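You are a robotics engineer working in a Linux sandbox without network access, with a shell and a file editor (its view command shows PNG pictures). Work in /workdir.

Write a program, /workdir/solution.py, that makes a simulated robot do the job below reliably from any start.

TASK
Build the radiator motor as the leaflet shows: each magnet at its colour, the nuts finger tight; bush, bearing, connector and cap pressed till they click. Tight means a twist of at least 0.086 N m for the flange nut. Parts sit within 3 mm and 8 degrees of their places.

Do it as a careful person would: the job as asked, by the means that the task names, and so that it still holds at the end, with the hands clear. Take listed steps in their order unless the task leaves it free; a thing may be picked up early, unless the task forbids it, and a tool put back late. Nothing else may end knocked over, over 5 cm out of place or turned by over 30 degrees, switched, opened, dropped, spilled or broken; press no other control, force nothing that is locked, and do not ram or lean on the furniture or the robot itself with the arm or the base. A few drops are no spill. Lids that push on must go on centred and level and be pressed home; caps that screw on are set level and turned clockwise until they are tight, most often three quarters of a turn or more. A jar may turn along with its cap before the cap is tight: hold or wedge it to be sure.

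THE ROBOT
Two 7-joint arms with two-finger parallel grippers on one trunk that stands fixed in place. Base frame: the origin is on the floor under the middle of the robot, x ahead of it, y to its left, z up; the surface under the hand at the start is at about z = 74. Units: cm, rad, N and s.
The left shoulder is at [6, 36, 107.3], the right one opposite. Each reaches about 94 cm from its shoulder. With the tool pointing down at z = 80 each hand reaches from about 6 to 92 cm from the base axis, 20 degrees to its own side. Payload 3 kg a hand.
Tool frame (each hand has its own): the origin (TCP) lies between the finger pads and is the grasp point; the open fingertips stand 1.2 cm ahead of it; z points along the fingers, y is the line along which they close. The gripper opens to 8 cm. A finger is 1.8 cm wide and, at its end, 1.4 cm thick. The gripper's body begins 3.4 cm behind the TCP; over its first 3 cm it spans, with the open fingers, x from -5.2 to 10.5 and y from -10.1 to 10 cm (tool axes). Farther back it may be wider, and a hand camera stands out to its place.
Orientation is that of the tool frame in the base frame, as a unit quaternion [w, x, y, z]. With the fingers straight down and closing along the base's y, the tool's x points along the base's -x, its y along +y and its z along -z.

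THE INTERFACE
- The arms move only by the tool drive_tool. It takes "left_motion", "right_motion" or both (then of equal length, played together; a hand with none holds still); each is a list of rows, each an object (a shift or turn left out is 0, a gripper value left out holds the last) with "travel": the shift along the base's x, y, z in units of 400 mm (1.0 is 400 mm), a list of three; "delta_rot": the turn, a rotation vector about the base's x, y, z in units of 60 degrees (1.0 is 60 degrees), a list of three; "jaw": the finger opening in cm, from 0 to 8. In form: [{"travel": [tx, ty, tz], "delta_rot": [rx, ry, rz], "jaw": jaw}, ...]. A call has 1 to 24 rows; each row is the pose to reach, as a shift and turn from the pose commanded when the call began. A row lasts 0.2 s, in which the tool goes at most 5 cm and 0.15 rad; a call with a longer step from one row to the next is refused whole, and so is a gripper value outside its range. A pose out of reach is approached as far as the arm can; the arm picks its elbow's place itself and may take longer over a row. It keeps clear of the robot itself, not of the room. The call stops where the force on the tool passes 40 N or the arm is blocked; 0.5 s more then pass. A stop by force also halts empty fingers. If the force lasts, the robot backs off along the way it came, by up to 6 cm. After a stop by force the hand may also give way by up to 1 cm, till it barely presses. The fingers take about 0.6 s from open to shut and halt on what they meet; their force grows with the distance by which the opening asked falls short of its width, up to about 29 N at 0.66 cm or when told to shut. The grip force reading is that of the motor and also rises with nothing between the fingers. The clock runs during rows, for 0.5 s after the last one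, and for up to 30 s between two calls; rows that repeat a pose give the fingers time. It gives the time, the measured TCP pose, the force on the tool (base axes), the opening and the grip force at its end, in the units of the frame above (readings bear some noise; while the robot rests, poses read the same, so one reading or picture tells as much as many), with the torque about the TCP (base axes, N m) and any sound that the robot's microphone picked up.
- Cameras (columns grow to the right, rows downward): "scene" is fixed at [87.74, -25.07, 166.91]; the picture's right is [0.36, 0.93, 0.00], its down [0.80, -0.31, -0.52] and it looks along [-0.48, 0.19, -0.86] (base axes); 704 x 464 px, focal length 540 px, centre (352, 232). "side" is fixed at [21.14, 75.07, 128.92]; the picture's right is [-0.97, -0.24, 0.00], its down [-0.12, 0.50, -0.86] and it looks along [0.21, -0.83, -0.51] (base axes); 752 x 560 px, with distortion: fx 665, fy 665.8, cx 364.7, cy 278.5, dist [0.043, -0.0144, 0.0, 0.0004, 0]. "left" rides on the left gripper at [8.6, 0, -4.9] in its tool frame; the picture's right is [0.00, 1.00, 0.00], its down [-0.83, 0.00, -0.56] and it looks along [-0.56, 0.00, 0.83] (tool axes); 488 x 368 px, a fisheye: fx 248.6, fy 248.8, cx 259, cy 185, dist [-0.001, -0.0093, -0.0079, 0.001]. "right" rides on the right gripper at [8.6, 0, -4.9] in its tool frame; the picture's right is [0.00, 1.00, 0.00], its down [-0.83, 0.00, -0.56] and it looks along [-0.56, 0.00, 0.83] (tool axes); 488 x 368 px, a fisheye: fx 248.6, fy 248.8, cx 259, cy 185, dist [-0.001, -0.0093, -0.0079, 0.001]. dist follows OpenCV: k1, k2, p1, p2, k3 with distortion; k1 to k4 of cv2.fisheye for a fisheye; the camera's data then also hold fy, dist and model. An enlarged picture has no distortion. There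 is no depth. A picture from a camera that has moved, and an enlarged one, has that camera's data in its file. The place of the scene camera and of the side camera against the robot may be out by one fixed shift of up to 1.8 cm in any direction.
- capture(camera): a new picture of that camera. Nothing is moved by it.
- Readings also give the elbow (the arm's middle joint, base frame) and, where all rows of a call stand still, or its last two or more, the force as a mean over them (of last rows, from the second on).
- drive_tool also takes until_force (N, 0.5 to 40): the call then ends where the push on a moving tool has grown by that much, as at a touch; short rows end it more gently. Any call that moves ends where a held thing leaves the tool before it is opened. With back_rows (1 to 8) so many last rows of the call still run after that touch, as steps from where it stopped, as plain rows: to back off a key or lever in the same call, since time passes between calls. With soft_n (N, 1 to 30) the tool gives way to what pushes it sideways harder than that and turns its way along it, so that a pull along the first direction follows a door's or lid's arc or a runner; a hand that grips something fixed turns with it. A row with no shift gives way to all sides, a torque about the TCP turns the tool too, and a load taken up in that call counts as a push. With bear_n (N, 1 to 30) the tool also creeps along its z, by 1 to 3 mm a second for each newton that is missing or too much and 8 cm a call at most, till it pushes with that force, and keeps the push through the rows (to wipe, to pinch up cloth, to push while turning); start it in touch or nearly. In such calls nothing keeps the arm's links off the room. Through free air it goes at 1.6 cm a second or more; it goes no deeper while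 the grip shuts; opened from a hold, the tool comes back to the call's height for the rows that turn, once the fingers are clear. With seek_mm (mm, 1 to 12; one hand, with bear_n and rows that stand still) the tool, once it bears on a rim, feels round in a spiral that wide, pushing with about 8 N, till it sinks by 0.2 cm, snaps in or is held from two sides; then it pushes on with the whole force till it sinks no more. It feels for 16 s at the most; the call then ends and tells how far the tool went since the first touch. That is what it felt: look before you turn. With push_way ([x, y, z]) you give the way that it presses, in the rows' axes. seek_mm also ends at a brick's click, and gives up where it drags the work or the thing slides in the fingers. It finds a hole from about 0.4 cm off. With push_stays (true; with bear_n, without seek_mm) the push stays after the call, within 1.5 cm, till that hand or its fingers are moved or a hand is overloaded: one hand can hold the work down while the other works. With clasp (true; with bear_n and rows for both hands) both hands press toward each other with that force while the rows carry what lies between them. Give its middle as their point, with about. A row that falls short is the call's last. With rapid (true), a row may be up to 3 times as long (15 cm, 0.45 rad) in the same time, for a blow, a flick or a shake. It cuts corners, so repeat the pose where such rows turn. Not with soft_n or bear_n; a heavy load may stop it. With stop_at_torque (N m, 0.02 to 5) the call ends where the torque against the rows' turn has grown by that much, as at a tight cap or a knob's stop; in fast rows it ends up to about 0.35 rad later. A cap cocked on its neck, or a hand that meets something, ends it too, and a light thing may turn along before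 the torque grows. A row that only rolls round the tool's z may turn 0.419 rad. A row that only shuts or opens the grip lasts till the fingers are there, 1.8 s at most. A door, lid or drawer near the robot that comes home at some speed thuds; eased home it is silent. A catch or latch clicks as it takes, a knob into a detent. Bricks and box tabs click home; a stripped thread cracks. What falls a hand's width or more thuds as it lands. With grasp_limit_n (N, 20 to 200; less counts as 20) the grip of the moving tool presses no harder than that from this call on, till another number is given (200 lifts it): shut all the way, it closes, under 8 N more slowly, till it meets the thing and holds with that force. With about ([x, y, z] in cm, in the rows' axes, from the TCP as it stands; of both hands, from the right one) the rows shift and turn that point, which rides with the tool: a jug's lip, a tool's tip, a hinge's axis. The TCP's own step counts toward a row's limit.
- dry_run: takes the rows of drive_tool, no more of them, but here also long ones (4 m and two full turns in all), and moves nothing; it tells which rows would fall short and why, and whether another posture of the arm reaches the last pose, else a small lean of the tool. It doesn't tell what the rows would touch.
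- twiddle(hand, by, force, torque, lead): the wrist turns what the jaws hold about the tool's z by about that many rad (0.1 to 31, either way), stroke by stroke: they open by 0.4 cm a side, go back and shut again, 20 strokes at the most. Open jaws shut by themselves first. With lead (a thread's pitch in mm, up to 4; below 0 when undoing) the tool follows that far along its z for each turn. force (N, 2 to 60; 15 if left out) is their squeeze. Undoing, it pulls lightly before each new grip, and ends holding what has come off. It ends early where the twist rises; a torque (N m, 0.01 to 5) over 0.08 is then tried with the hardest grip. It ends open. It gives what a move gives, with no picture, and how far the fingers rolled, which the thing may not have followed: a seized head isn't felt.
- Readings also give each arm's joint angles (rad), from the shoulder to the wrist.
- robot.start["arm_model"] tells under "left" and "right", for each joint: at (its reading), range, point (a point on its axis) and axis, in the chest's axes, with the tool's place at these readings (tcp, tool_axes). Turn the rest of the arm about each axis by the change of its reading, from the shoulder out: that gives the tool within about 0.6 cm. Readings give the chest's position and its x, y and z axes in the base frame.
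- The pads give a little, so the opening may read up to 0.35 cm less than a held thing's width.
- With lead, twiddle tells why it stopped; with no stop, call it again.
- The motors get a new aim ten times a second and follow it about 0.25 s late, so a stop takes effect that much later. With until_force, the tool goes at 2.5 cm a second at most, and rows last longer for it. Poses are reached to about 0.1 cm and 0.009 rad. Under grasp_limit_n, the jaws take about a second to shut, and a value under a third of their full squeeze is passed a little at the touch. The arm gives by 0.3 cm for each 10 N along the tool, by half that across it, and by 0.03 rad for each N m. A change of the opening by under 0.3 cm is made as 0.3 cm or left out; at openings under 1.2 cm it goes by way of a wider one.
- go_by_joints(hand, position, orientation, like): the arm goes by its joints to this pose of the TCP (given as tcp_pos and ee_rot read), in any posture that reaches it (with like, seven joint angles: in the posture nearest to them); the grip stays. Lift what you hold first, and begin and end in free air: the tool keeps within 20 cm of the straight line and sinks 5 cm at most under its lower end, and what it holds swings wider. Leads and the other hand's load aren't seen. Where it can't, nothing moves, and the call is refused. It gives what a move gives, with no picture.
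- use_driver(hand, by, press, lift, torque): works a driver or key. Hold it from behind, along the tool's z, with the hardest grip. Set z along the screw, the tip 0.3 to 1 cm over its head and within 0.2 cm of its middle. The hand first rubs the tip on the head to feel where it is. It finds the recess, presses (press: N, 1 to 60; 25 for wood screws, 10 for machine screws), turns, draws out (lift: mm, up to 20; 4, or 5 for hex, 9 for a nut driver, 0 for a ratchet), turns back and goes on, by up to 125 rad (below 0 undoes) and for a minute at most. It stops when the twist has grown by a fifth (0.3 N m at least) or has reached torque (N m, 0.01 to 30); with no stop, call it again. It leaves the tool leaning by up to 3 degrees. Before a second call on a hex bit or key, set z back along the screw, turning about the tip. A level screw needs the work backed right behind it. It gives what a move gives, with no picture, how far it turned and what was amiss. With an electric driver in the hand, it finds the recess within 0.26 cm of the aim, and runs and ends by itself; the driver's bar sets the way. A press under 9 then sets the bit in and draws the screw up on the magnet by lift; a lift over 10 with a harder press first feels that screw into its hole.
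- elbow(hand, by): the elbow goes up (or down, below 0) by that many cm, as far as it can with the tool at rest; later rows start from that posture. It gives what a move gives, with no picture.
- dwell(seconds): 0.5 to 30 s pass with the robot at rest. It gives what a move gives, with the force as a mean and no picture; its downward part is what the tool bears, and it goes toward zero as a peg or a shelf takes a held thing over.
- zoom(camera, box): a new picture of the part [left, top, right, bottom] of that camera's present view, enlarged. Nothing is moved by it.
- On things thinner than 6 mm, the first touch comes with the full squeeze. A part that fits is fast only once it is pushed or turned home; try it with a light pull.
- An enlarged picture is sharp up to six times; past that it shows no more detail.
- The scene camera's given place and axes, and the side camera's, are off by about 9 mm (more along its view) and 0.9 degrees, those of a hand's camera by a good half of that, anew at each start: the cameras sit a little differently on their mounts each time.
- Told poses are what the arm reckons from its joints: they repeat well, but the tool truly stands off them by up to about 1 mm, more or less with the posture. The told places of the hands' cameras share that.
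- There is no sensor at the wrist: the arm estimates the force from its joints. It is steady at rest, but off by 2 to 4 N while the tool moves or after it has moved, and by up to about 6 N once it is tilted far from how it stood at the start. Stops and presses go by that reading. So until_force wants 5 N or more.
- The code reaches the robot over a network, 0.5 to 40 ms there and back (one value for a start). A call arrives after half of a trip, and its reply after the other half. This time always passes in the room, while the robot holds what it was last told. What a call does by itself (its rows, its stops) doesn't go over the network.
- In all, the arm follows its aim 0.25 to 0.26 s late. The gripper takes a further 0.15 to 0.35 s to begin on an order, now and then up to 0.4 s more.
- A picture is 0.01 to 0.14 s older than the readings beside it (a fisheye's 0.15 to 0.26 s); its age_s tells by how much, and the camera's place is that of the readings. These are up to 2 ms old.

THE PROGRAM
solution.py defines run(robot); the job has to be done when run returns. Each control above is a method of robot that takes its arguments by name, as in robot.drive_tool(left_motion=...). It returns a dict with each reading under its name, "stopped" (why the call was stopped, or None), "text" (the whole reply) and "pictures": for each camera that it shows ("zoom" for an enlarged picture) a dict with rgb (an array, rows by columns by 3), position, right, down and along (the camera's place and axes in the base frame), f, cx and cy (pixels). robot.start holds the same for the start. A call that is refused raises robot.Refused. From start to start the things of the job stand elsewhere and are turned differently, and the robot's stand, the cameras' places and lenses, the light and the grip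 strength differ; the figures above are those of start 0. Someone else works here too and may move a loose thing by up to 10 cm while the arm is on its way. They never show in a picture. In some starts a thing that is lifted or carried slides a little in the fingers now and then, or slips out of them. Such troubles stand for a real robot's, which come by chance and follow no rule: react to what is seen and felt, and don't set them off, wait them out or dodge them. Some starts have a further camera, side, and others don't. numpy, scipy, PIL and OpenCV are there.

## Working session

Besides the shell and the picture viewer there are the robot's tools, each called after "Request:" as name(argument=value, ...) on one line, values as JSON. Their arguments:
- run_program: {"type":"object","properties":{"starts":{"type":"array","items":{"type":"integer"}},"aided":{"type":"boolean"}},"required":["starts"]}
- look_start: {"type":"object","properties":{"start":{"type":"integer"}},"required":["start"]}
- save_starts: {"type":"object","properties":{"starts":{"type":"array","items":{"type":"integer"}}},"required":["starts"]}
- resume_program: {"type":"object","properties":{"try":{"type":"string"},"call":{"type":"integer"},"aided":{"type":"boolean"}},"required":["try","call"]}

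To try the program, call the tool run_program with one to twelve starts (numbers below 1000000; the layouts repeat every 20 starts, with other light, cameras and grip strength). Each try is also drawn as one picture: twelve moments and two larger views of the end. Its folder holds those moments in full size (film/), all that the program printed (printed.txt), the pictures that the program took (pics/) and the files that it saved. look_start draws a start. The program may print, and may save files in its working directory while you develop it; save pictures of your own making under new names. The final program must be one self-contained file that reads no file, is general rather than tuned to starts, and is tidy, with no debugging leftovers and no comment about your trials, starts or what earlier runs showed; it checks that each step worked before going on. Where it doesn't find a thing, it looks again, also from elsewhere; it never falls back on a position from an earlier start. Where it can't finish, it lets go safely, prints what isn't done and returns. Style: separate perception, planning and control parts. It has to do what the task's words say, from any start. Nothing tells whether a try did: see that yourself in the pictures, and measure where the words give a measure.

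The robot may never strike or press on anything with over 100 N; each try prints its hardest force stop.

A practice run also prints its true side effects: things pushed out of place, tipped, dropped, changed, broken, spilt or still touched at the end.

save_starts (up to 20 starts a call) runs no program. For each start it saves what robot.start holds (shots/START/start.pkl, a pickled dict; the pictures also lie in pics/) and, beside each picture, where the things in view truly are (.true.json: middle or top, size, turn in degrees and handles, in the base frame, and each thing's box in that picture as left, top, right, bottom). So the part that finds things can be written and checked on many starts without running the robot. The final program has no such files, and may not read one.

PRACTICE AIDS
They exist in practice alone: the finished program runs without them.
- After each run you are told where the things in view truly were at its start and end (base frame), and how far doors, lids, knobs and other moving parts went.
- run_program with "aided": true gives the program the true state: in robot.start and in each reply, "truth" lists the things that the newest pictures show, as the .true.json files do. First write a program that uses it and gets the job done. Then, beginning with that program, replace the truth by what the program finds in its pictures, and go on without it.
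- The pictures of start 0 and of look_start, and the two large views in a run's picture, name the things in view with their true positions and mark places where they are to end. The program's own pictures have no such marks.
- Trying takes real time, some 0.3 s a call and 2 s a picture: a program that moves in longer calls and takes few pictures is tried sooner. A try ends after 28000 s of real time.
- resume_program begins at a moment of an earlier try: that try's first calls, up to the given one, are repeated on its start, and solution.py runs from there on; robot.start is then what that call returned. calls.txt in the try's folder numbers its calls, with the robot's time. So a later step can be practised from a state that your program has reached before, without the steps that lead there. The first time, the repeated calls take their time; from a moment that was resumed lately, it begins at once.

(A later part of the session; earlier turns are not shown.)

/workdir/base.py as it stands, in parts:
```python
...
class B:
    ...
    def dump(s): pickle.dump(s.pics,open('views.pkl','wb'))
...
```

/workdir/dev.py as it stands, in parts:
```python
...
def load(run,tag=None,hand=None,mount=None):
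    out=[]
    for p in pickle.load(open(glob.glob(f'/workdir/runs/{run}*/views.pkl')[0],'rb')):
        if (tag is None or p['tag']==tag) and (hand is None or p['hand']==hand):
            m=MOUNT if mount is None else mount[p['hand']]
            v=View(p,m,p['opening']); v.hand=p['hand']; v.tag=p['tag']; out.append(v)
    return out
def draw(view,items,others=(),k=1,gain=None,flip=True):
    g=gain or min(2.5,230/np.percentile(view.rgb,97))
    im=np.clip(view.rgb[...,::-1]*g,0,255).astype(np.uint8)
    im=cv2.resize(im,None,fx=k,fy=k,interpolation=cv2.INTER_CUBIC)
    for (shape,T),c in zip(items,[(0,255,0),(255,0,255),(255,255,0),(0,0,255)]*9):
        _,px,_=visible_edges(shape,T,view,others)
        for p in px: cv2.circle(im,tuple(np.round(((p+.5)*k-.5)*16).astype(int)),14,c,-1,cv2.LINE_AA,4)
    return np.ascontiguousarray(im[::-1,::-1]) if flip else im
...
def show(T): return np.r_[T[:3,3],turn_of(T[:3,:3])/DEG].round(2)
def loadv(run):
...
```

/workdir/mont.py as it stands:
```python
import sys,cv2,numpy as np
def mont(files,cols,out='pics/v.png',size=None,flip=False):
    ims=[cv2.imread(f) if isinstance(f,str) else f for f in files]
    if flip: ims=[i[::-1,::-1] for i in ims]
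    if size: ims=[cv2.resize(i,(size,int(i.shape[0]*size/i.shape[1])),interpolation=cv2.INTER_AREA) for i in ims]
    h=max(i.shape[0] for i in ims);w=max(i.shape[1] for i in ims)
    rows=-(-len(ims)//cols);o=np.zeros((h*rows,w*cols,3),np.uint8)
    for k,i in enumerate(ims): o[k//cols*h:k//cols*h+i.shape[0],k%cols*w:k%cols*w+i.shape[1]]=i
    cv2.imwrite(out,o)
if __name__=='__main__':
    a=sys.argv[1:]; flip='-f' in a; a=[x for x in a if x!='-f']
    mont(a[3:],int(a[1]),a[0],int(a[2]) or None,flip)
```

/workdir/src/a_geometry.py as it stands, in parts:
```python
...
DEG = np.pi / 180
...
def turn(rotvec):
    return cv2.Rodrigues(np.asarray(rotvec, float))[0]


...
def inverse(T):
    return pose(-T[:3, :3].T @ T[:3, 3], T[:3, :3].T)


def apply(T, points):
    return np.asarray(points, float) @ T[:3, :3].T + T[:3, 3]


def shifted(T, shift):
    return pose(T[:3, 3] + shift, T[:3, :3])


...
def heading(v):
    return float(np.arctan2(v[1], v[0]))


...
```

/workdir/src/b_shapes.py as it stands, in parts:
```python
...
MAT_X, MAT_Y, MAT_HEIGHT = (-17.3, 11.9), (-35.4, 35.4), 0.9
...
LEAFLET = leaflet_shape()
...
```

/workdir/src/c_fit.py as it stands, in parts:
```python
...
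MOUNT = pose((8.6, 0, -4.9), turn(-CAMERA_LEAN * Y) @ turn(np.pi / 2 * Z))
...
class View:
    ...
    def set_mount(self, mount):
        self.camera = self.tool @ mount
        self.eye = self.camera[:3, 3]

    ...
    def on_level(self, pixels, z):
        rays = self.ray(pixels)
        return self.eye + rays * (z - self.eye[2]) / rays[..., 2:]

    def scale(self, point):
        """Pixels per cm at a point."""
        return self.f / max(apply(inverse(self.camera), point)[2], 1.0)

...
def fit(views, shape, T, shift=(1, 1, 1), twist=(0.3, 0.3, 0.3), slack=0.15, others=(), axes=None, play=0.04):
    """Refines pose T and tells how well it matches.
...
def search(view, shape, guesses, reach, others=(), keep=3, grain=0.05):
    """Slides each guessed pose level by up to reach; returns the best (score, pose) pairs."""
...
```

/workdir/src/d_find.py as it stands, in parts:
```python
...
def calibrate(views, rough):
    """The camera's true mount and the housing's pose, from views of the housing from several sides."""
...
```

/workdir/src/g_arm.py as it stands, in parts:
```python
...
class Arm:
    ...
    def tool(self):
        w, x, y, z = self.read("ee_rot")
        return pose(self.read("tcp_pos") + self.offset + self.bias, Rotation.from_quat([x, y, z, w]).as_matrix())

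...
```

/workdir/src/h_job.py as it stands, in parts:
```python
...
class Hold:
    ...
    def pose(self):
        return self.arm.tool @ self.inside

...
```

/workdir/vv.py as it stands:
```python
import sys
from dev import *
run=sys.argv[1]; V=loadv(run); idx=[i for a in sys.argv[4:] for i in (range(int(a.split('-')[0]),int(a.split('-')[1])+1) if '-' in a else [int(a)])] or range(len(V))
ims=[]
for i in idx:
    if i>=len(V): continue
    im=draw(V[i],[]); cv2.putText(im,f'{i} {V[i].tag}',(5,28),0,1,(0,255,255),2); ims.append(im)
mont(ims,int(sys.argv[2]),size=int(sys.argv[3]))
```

View /workdir/pics/v.png

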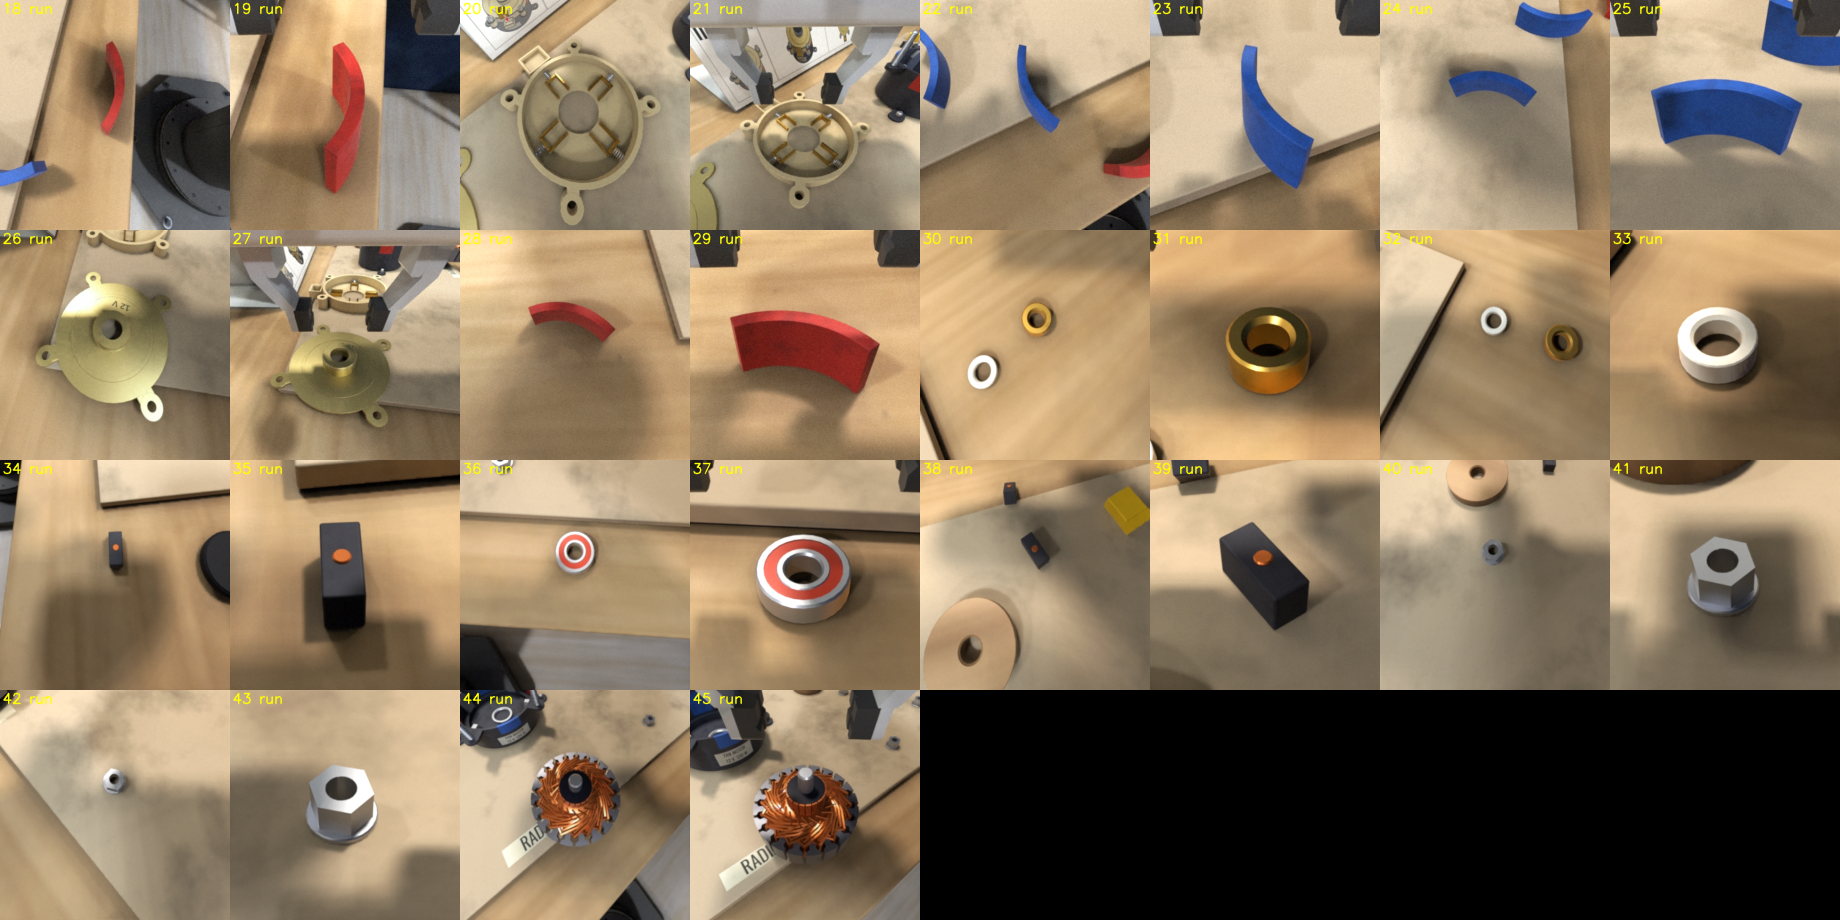

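```bash
cd /workdir && python3 - <<'E'
from dev import *
V=loadv('016_start29')
for i,v in enumerate(V):
    n=[(t['centre'],t['yaw'],t['tilt']) for t in v.truth or [] if 'nut' in t['name']]
    if n and i>9: print(i,v.hand,v.tool[:3,3].round(0),n)
E
cat runs/016_start29/printed.txt | tail -5; ls runs/016_start29; python3 vv.py 016_start21 8 230 18-49
```

```text
10 left [ 44.  38. 100.] [([39.1, -18.0, 75.3], -90.0, 0), ([40.9, -24.5, 75.3], 107.0, 0), ([46.3, -30.6, 75.3], 178.0, 0)]
11 left [ 69.  38. 100.] [([39.1, -18.0, 75.3], -90.0, 0), ([40.9, -24.5, 75.3], 107.0, 0), ([46.3, -30.6, 75.3], 178.0, 0)]
12 left [ 69.   8. 100.] [([39.1, -18.0, 75.3], -90.0, 0), ([40.9, -24.5, 75.3], 107.0, 0), ([46.3, -30.6, 75.3], 178.0, 0)]
13 left [ 44.   8. 100.] [([39.1, -18.0, 75.3], -90.0, 0), ([40.9, -24.5, 75.3], 107.0, 0), ([46.3, -30.6, 75.3], 178.0, 0)]
14 right [ 44. -20. 100.] [([39.1, -18.0, 75.3], -90.0, 0), ([40.9, -24.5, 75.3], 107.0, 0), ([46.3, -30.6, 75.3], 178.0, 0)]
15 right [ 73. -20. 100.] [([39.1, -18.0, 75.3], -90.0, 0), ([40.9, -24.5, 75.3], 107.0, 0)]
16 right [ 73. -47. 100.] [([39.1, -18.0, 75.3], -90.0, 0), ([40.9, -24.5, 75.3], 107.0, 0)]
17 right [ 44. -47. 100.] [([39.1, -18.0, 75.3], -90.0, 0), ([40.9, -24.5, 75.3], 107.0, 0), ([46.3, -30.6, 75.3], 178.0, 0)]
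18 left [39. -0. 87.] [([39.1, -18.0, 75.3], -90.0, 0), ([40.9, -24.5, 75.3], 107.0, 0), ([46.3, -30.6, 75.3], 178.0, 0)]
19 left [36.  3. 82.] [([39.1, -18.0, 75.3], -90.0, 0), ([40.9, -24.5, 75.3], 107.0, 0), ([46.3, -30.6, 75.3], 178.0, 0)]
20 left [44. 10. 87.] [([39.1, -18.0, 75.3], -90.0, 0), ([40.9, -24.5, 75.3], 107.0, 0), ([46.3, -30.6, 75.3], 178.0, 0)]
21 left [40. 12. 82.] [([39.1, -18.0, 75.3], -90.0, 0), ([40.9, -24.5, 75.3], 107.0, 0), ([46.3, -30.6, 75.3], 178.0, 0)]
22 left [59. 13. 87.] [([39.1, -18.0, 75.3], -90.0, 0), ([40.9, -24.5, 75.3], 107.0, 0), ([46.3, -30.6, 75.3], 178.0, 0)]
23 left [55. 13. 81.] [([39.1, -18.0, 75.3], -90.0, 0), ([40.9, -24.5, 75.3], 107.0, 0), ([46.3, -30.6, 75.3], 178.0, 0)]
24 left [44. 25. 87.] [([39.1, -18.0, 75.3], -90.0, 0), ([40.9, -24.5, 75.3], 107.0, 0), ([46.3, -30.6, 75.3], 178.0, 0)]
25 left [41. 22. 82.] [([39.1, -18.0, 75.3], -90.0, 0), ([40.9, -24.5, 75.3], 107.0, 0), ([46.3, -30.6, 75.3], 178.0, 0)]
26 left [61. 32. 87.] [([39.1, -18.0, 75.3], -90.0, 0), ([40.9, -24.5, 75.3], 107.0, 0), ([46.3, -30.6, 75.3], 178.0, 0)]
27 left [57. 29. 81.] [([39.1, -18.0, 75.3], -90.0, 0), ([40.9, -24.5, 75.3], 107.0, 0), ([46.3, -30.6, 75.3], 178.0, 0)]
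28 left [45. 28. 87.] [([39.1, -18.0, 75.3], -90.0, 0), ([40.9, -24.5, 75.3], 107.0, 0), ([46.3, -30.6, 75.3], 178.0, 0)]
29 left [43. 31. 82.] [([39.1, -18.0, 75.3], -90.0, 0), ([40.9, -24.5, 75.3], 107.0, 0), ([46.3, -30.6, 75.3], 178.0, 0)]
30 right [ 67. -45.  89.] [([39.1, -18.0, 75.3], -90.0, 0), ([40.9, -24.5, 75.3], 107.0, 0), ([46.3, -30.6, 75.3], 178.0, 0)]
31 right [ 63. -44.  85.] [([39.1, -18.0, 75.3], -90.0, 0), ([40.9, -24.5, 75.3], 107.0, 0), ([46.3, -30.6, 75.3], 178.0, 0)]
32 right [ 53. -45.  87.] [([39.1, -18.0, 75.3], -90.0, 0), ([40.9, -24.5, 75.3], 107.0, 0), ([46.3, -30.6, 75.3], 178.0, 0)]
33 right [ 49. -43.  79.] [([39.1, -18.0, 75.3], -90.0, 0), ([40.9, -24.5, 75.3], 107.0, 0), ([46.3, -30.6, 75.3], 178.0, 0)]
34 right [ 50. -29.  87.] [([39.1, -18.0, 75.3], -90.0, 0), ([40.9, -24.5, 75.3], 107.0, 0), ([46.3, -30.6, 75.3], 178.0, 0)]
35 right [ 46. -31.  80.] [([39.1, -18.0, 75.3], -90.0, 0), ([40.9, -24.5, 75.3], 107.0, 0), ([46.3, -30.6, 75.3], 178.0, 0)]
36 right [ 53. -24.  87.] [([39.1, -18.0, 75.3], -90.0, 0), ([40.9, -24.5, 75.3], 107.0, 0), ([46.3, -30.6, 75.3], 178.0, 0)]
37 right [ 52. -28.  80.] [([39.1, -18.0, 75.3], -90.0, 0), ([40.9, -24.5, 75.3], 107.0, 0), ([46.3, -30.6, 75.3], 178.0, 0)]
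38 right [ 35. -24.  87.] [([39.1, -18.0, 75.3], -90.0, 0), ([40.9, -24.5, 75.3], 107.0, 0), ([46.3, -30.6, 75.3], 178.0, 0)]
39 right [ 41. -20.  87.] [([39.1, -18.0, 75.3], -90.0, 0), ([40.9, -24.5, 75.3], 107.0, 0), ([46.3, -30.6, 75.3], 178.0, 0)]
40 right [ 41. -24.  80.] [([39.1, -18.0, 75.3], -90.0, 0), ([40.9, -24.5, 75.3], 107.0, 0), ([46.3, -30.6, 75.3], 178.0, 0)]
41 right [ 54. -16.  87.] [([39.1, -18.0, 75.3], -90.0, 0), ([40.9, -24.5, 75.3], 107.0, 0), ([46.3, -30.6, 75.3], 178.0, 0)]
42 right [ 52. -20.  80.] [([39.1, -18.0, 75.3], -90.0, 0), ([40.9, -24.5, 75.3], 107.0, 0), ([46.3, -30.6, 75.3], 178.0, 0)]
43 right [ 43. -18.  87.] [([39.1, -18.0, 75.3], -90.0, 0), ([40.9, -24.5, 75.3], 107.0, 0), ([46.3, -30.6, 75.3], 178.0, 0)]
44 right [ 39. -18.  80.] [([39.1, -18.0, 75.3], -90.0, 0), ([40.9, -24.5, 75.3], 107.0, 0), ([46.3, -30.6, 75.3], 178.0, 0)]
45 right [ 32. -13.  87.] [([39.1, -18.0, 75.3], -90.0, 0), ([40.9, -24.5, 75.3], 107.0, 0), ([46.3, -30.6, 75.3], 178.0, 0)]
46 right [ 31. -17.  79.] [([39.1, -18.0, 75.3], -90.0, 0), ([40.9, -24.5, 75.3], 107.0, 0), ([46.3, -30.6, 75.3], 178.0, 0)]
[12 v4] left [52.13 -1.97 74.81 -0.07  0.    0.09] [0.73 0.74 0.71 0.7 ]
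[24 v9] right [52.14 -2.07 74.95 -0.11 -0.1  -0.04] [0.76 0.78 0.77 0.75]
[44 v17] 17
[89 v38] bronze bush the right arm fell short by 7.4 cm and 0.00 rad
cal.pkl
calls.txt
film
film.png
pics
printed.txt
replies.txt
solution.py
things.pkl
views.pks
```

View /workdir/pics/v.png

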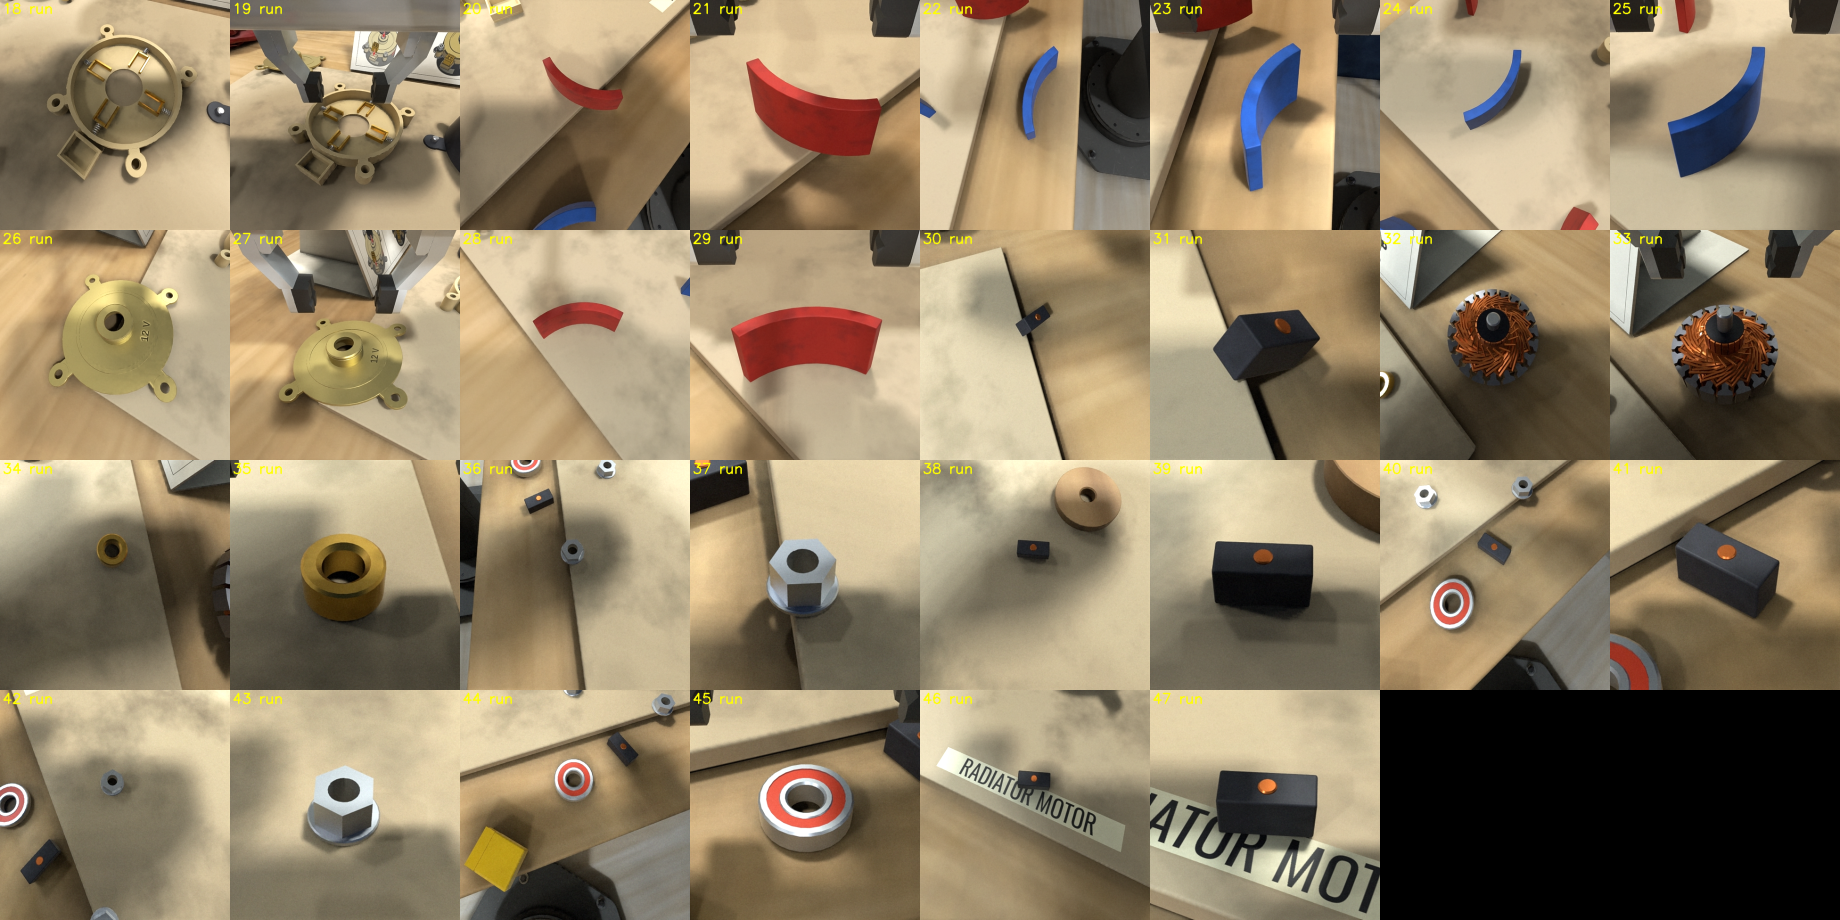

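```bash
cd /workdir && cat >> dev.py <<'E'
def loadc(s,run='016'):
    """views with the calibrated mounts, and the bench"""
    V=loadv(f'{run}_start{s}'); f=f'/workdir/cache/cal{run}_{s}.pkl'
    if not os.path.exists(f):
        H=pickle.load(open(glob.glob(f'/workdir/runs/{run}_start{s}/cal.pkl')[0],'rb'))[3]
        for v in V[:10]: v.set_mount(MOUNT)
        ml,TL,_=calibrate(V[1:5],H); mr,TR,_=calibrate(V[6:10],H)
        pickle.dump((ml,mr,(TR-TL)[:3,3],pose(TR[:3,3],turn(heading(TL[:3,0]+TR[:3,0])*Z))),open(f,'wb'))
    ml,mr,bias,H=pickle.load(open(f,'rb'))
    for v in V:
        if v.hand=='left': v.tool=shifted(v.tool,bias-v.bias)
        v.set_mount(ml if v.hand=='left' else mr)
    return V,H
E
sed -i 's/v.hand=p\[.hand.\]; v.tag=p\[.tag.\]; v.point/v.bias=p["bias"]; v.hand=p["hand"]; v.tag=p["tag"]; v.point/' dev.py; mkdir -p cache
cat > t1.py <<'E'
from dev import *
def fg(v,H):
    G=np.stack(np.meshgrid(np.arange(488),np.arange(488)),-1)
    P=apply(inverse(H),v.on_level(G,H[2,3])); Q=apply(inverse(H),v.on_level(G,H[2,3]-.9))
    mat=(P[...,0]>MAT_X[0])&(P[...,0]<MAT_X[1])&(abs(P[...,1])<MAT_Y[1])
    tab=~mat&(Q[...,0]>-23.5)&(Q[...,1]>-59.3)
    L=np.log(cv2.GaussianBlur(v.rgb,(0,0),1.2)+8); l=L.mean(2); C=np.stack([L[...,0]-L[...,2],L[...,1]-(L[...,0]+L[...,2])/2],-1)
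    out=np.zeros((488,488,3))
    for m in (mat,tab):
        if m.sum()<300: continue
        out[m,:2]=C[m]-np.median(C[m],0)
    k=int(v.scale(v.point)*4/4)|1
    s=cv2.resize(l,(122,122),interpolation=cv2.INTER_AREA); bg=cv2.resize(cv2.medianBlur((s*45).astype(np.uint8),k).astype(np.float32)/45,(488,488))
    out[...,2]=(l-bg)*(mat|tab)
    return out
ims=[]
for s,i in ((21,14),(21,13),(22,17),(23,10),(25,14),(28,14)):
    V,H=loadc(s); v=V[i]; o=fg(v,H)
    ims.append([draw(v,[])]+[cv2.applyColorMap(np.clip(128+o[::-1,::-1,k]*g,0,255).astype(np.uint8),cv2.COLORMAP_TURBO) for k,g in enumerate((400,1000,150))])
mont([r[k] for k in range(4) for r in ims],6,size=310)
E
python3 t1.py
```

```text
(no output)
```

View /workdir/pics/v.png

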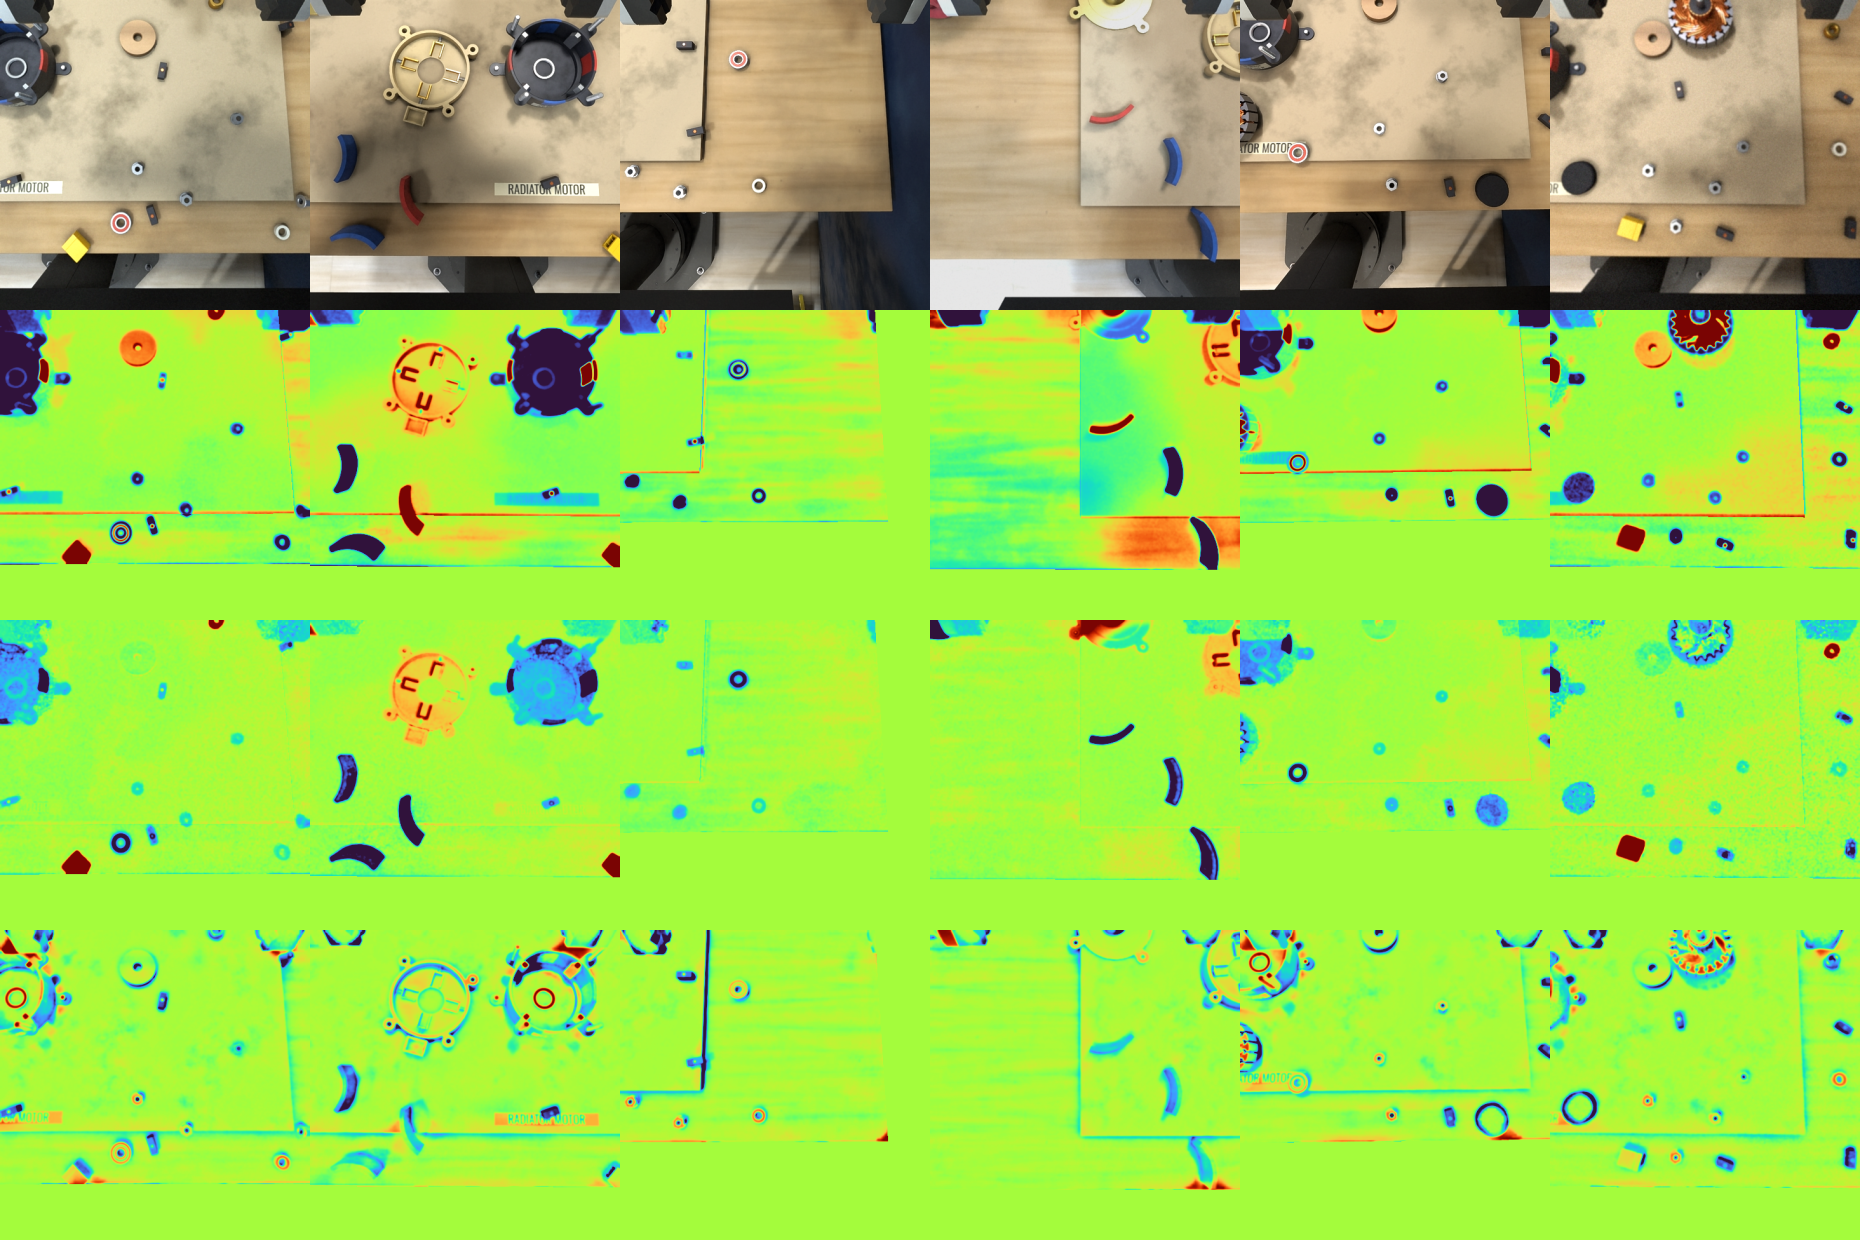

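```bash
cd /workdir && cat > t1.py <<'E'
from dev import *
G=np.stack(np.meshgrid(np.arange(0,488,4),np.arange(0,488,4)),-1)
for s in range(20,30):
    V,H=loadc(s)
    for hand in ('left','right'):
        M,T,B=[],[],[]
        for v in V:
            if v.hand!=hand: continue
            P=apply(inverse(H),v.on_level(G,H[2,3])); Q=apply(inverse(H),v.on_level(G,H[2,3]-.9))
            mat=(P[...,0]>MAT_X[0])&(P[...,0]<MAT_X[1])&(abs(P[...,1])<MAT_Y[1])
            tab=~mat&(Q[...,0]>-23.5)&(Q[...,1]>-59.3)&(Q[...,1]<45)&((Q[...,0]<13)|(abs(Q[...,1])>25))
            L=np.log(cv2.GaussianBlur(v.rgb,(0,0),1.2)+8)[::4,::4]; C=np.stack([L[...,0]-L[...,2],L[...,1]-(L[...,0]+L[...,2])/2,np.exp(L.mean(2))/100],-1)
            if mat.mean()>.25: M.append(np.median(C[mat],0))
            if tab.mean()>.25: T.append(np.median(C[tab],0))
        if M and T: print(s,hand[0],'mat',np.median(M,0),np.ptp(M,0),'tab-mat',(np.median(T,0)-np.median(M,0))[:2],np.ptp(T,0))
E
python3 t1.py
```

```text
20 l mat [0.233 0.038 1.476] [0.08  0.011 0.974] tab-mat [0.191 0.019] [0.124 0.016 0.774]
20 r mat [0.173 0.032 1.559] [0.097 0.008 0.968] tab-mat [0.216 0.018] [0.096 0.014 1.004]
21 l mat [0.285 0.048 1.22 ] [0.08  0.009 0.654] tab-mat [0.2   0.019] [0.108 0.006 0.769]
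21 r mat [0.233 0.057 1.278] [0.084 0.008 0.984] tab-mat [0.2   0.015] [0.084 0.01  0.662]
22 l mat [0.324 0.066 1.332] [0.099 0.012 0.927] tab-mat [0.203 0.022] [0.071 0.008 0.661]
22 r mat [0.276 0.048 1.498] [0.068 0.008 0.931] tab-mat [0.206 0.022] [0.067 0.011 0.729]
23 l mat [0.215 0.039 1.623] [0.118 0.007 0.899] tab-mat [0.181 0.02 ] [0.068 0.016 0.924]
23 r mat [0.223 0.042 1.462] [0.124 0.006 1.055] tab-mat [0.187 0.02 ] [0.078 0.012 0.698]
24 l mat [0.233 0.035 1.312] [0.077 0.01  0.851] tab-mat [0.178 0.016] [0.081 0.006 0.734]
24 r mat [0.208 0.03  1.388] [0.063 0.005 0.47 ] tab-mat [0.208 0.017] [0.04  0.01  0.536]
25 l mat [0.329 0.033 1.203] [0.062 0.022 0.843] tab-mat [0.286 0.023] [0.091 0.015 0.412]
25 r mat [0.307 0.04  1.427] [0.062 0.02  0.539] tab-mat [0.228 0.025] [0.079 0.022 0.396]
26 l mat [0.243 0.035 1.431] [0.123 0.013 0.81 ] tab-mat [0.223 0.018] [0.091 0.014 0.584]
26 r mat [0.256 0.033 1.404] [0.115 0.008 1.022] tab-mat [0.203 0.023] [0.113 0.012 0.368]
27 l mat [0.234 0.048 1.426] [0.063 0.015 1.15 ] tab-mat [0.182 0.022] [0.038 0.003 0.508]
27 r mat [0.231 0.046 1.377] [0.011 0.006 0.437] tab-mat [0.216 0.024] [0.02  0.008 0.299]
28 l mat [0.258 0.043 1.339] [0.062 0.01  0.582] tab-mat [0.226 0.025] [0.11  0.008 0.692]
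28 r mat [0.298 0.038 1.25 ] [0.099 0.009 0.697] tab-mat [0.206 0.019] [0.073 0.016 0.503]
29 l mat [0.338 0.031 1.218] [0.045 0.009 0.7  ] tab-mat [0.196 0.018] [0.08  0.003 0.687]
29 r mat [0.218 0.036 1.233] [0.035 0.006 0.591] tab-mat [0.206 0.017] [0.049 0.008 0.319]
```

```bash
cd /workdir && cat > t1.py <<'E'
from dev import *
ims=[]
for s in (21,24,25,26,28,29):
    V,H=loadc(s)
    for i in (0,5,12,15):
        v=V[i]
        if i==0:
            vs=[V[j] for j in (0,5,11,12,15) if j<len(V)]
            best=max((fit(vs,LEAFLET,T,(1,1,.5),(.01,.1,.05),0.6,play=.1) for _,T in search(V[0],LEAFLET,[H@pose((15,0,-.9),turn(a*DEG*Z)) for a in range(-12,13,2)],5,grain=.2,keep=4)),key=lambda p:p[1])
            T=best[0]; print(s,show(inverse(H)@T),best[1])
        ims.append(draw(v,[(LEAFLET,T)]))
mont(ims,8,size=235)
E
python3 t1.py
```

```text
21 [14.17 -1.45 -0.36 -0.03  2.1   1.49] 0.7503247251598111
24 [16.36  2.8  -0.45 -0.02  1.72 -6.71] 0.9022270190809307
25 [19.15 -1.18 -0.52 -0.11  1.64 -5.81] 0.828030260622932
26 [17.63 -0.46 -0.35 -0.32  2.17  5.62] 0.7257923778770718
28 [18.67 -3.81 -0.5  -0.17  1.91  7.09] 0.8779333042338509
29 [19.58 -1.31 -0.42 -0.11  1.82 -0.9 ] 0.7294199891918216
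```

View /workdir/pics/v.png

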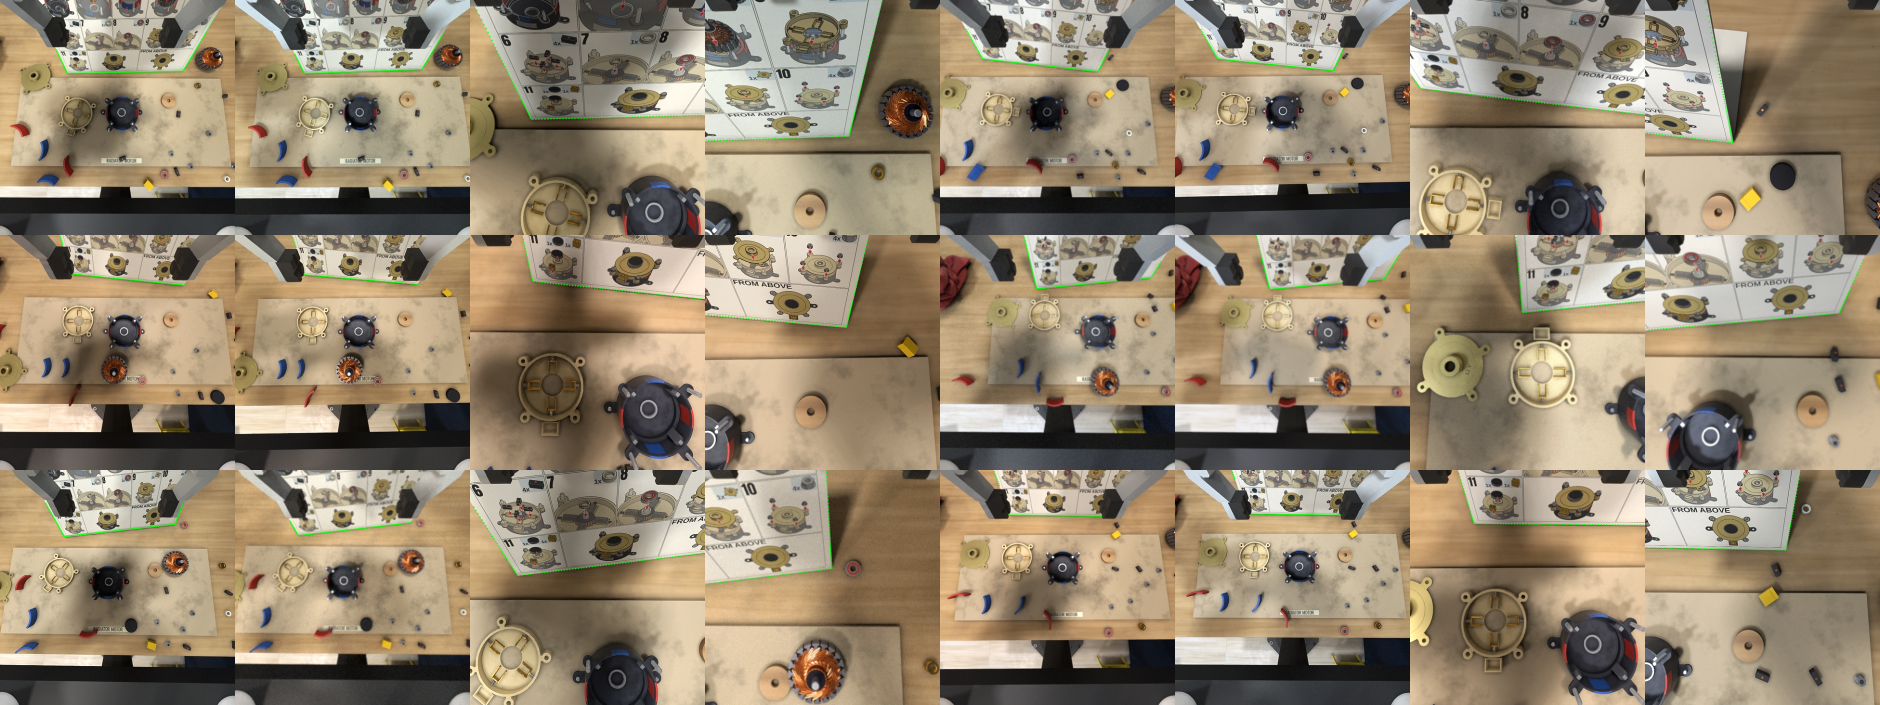

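```bash
cd /workdir && cat > t1.py <<'E'
from dev import *
ims=[]
for s,(x,y,a) in ((24,(16.36,2.8,-6.71)),(25,(19.15,-1.18,-5.8)),(29,(19.58,-1.31,-.9)),(21,(14.17,-1.45,1.49))):
    V,H=loadc(s); T=H@pose((x,y,-.45),turn(a*DEG*Z))
    p=pickle.load(open(f'shots/{s-20}/start.pkl','rb'))['pictures']['scene']; im=p['rgb'][...,::-1].copy()
    R=np.array([p['right'],p['down'],p['along']])
    def pr(P):
        l=R@(np.array(P)-p['position']); return (int(l[0]/l[2]*p['f']+p['cx']),int(l[1]/l[2]*p['f']+p['cy']))
    for side in (-21,21):
        for L in range(0,41,5): cv2.circle(im,pr(apply(T,(L*.5,side,L*.866))),2,(0,0,255) if L%10 else (0,255,0),-1)
        for L in range(0,31,5): cv2.circle(im,pr(apply(T,(L,side,0))),2,(255,0,0) if L%10 else (255,255,0),-1)
    for xx in range(0,41,2): cv2.circle(im,pr(apply(H,(1+xx,46,-.9))),1,(0,255,255),-1); cv2.circle(im,pr(apply(H,(1,46+xx,-.9))),1,(0,255,255),-1)
    ims.append(im)
mont(ims,2,size=900)
E
python3 t1.py
```

```text
(no output)
```

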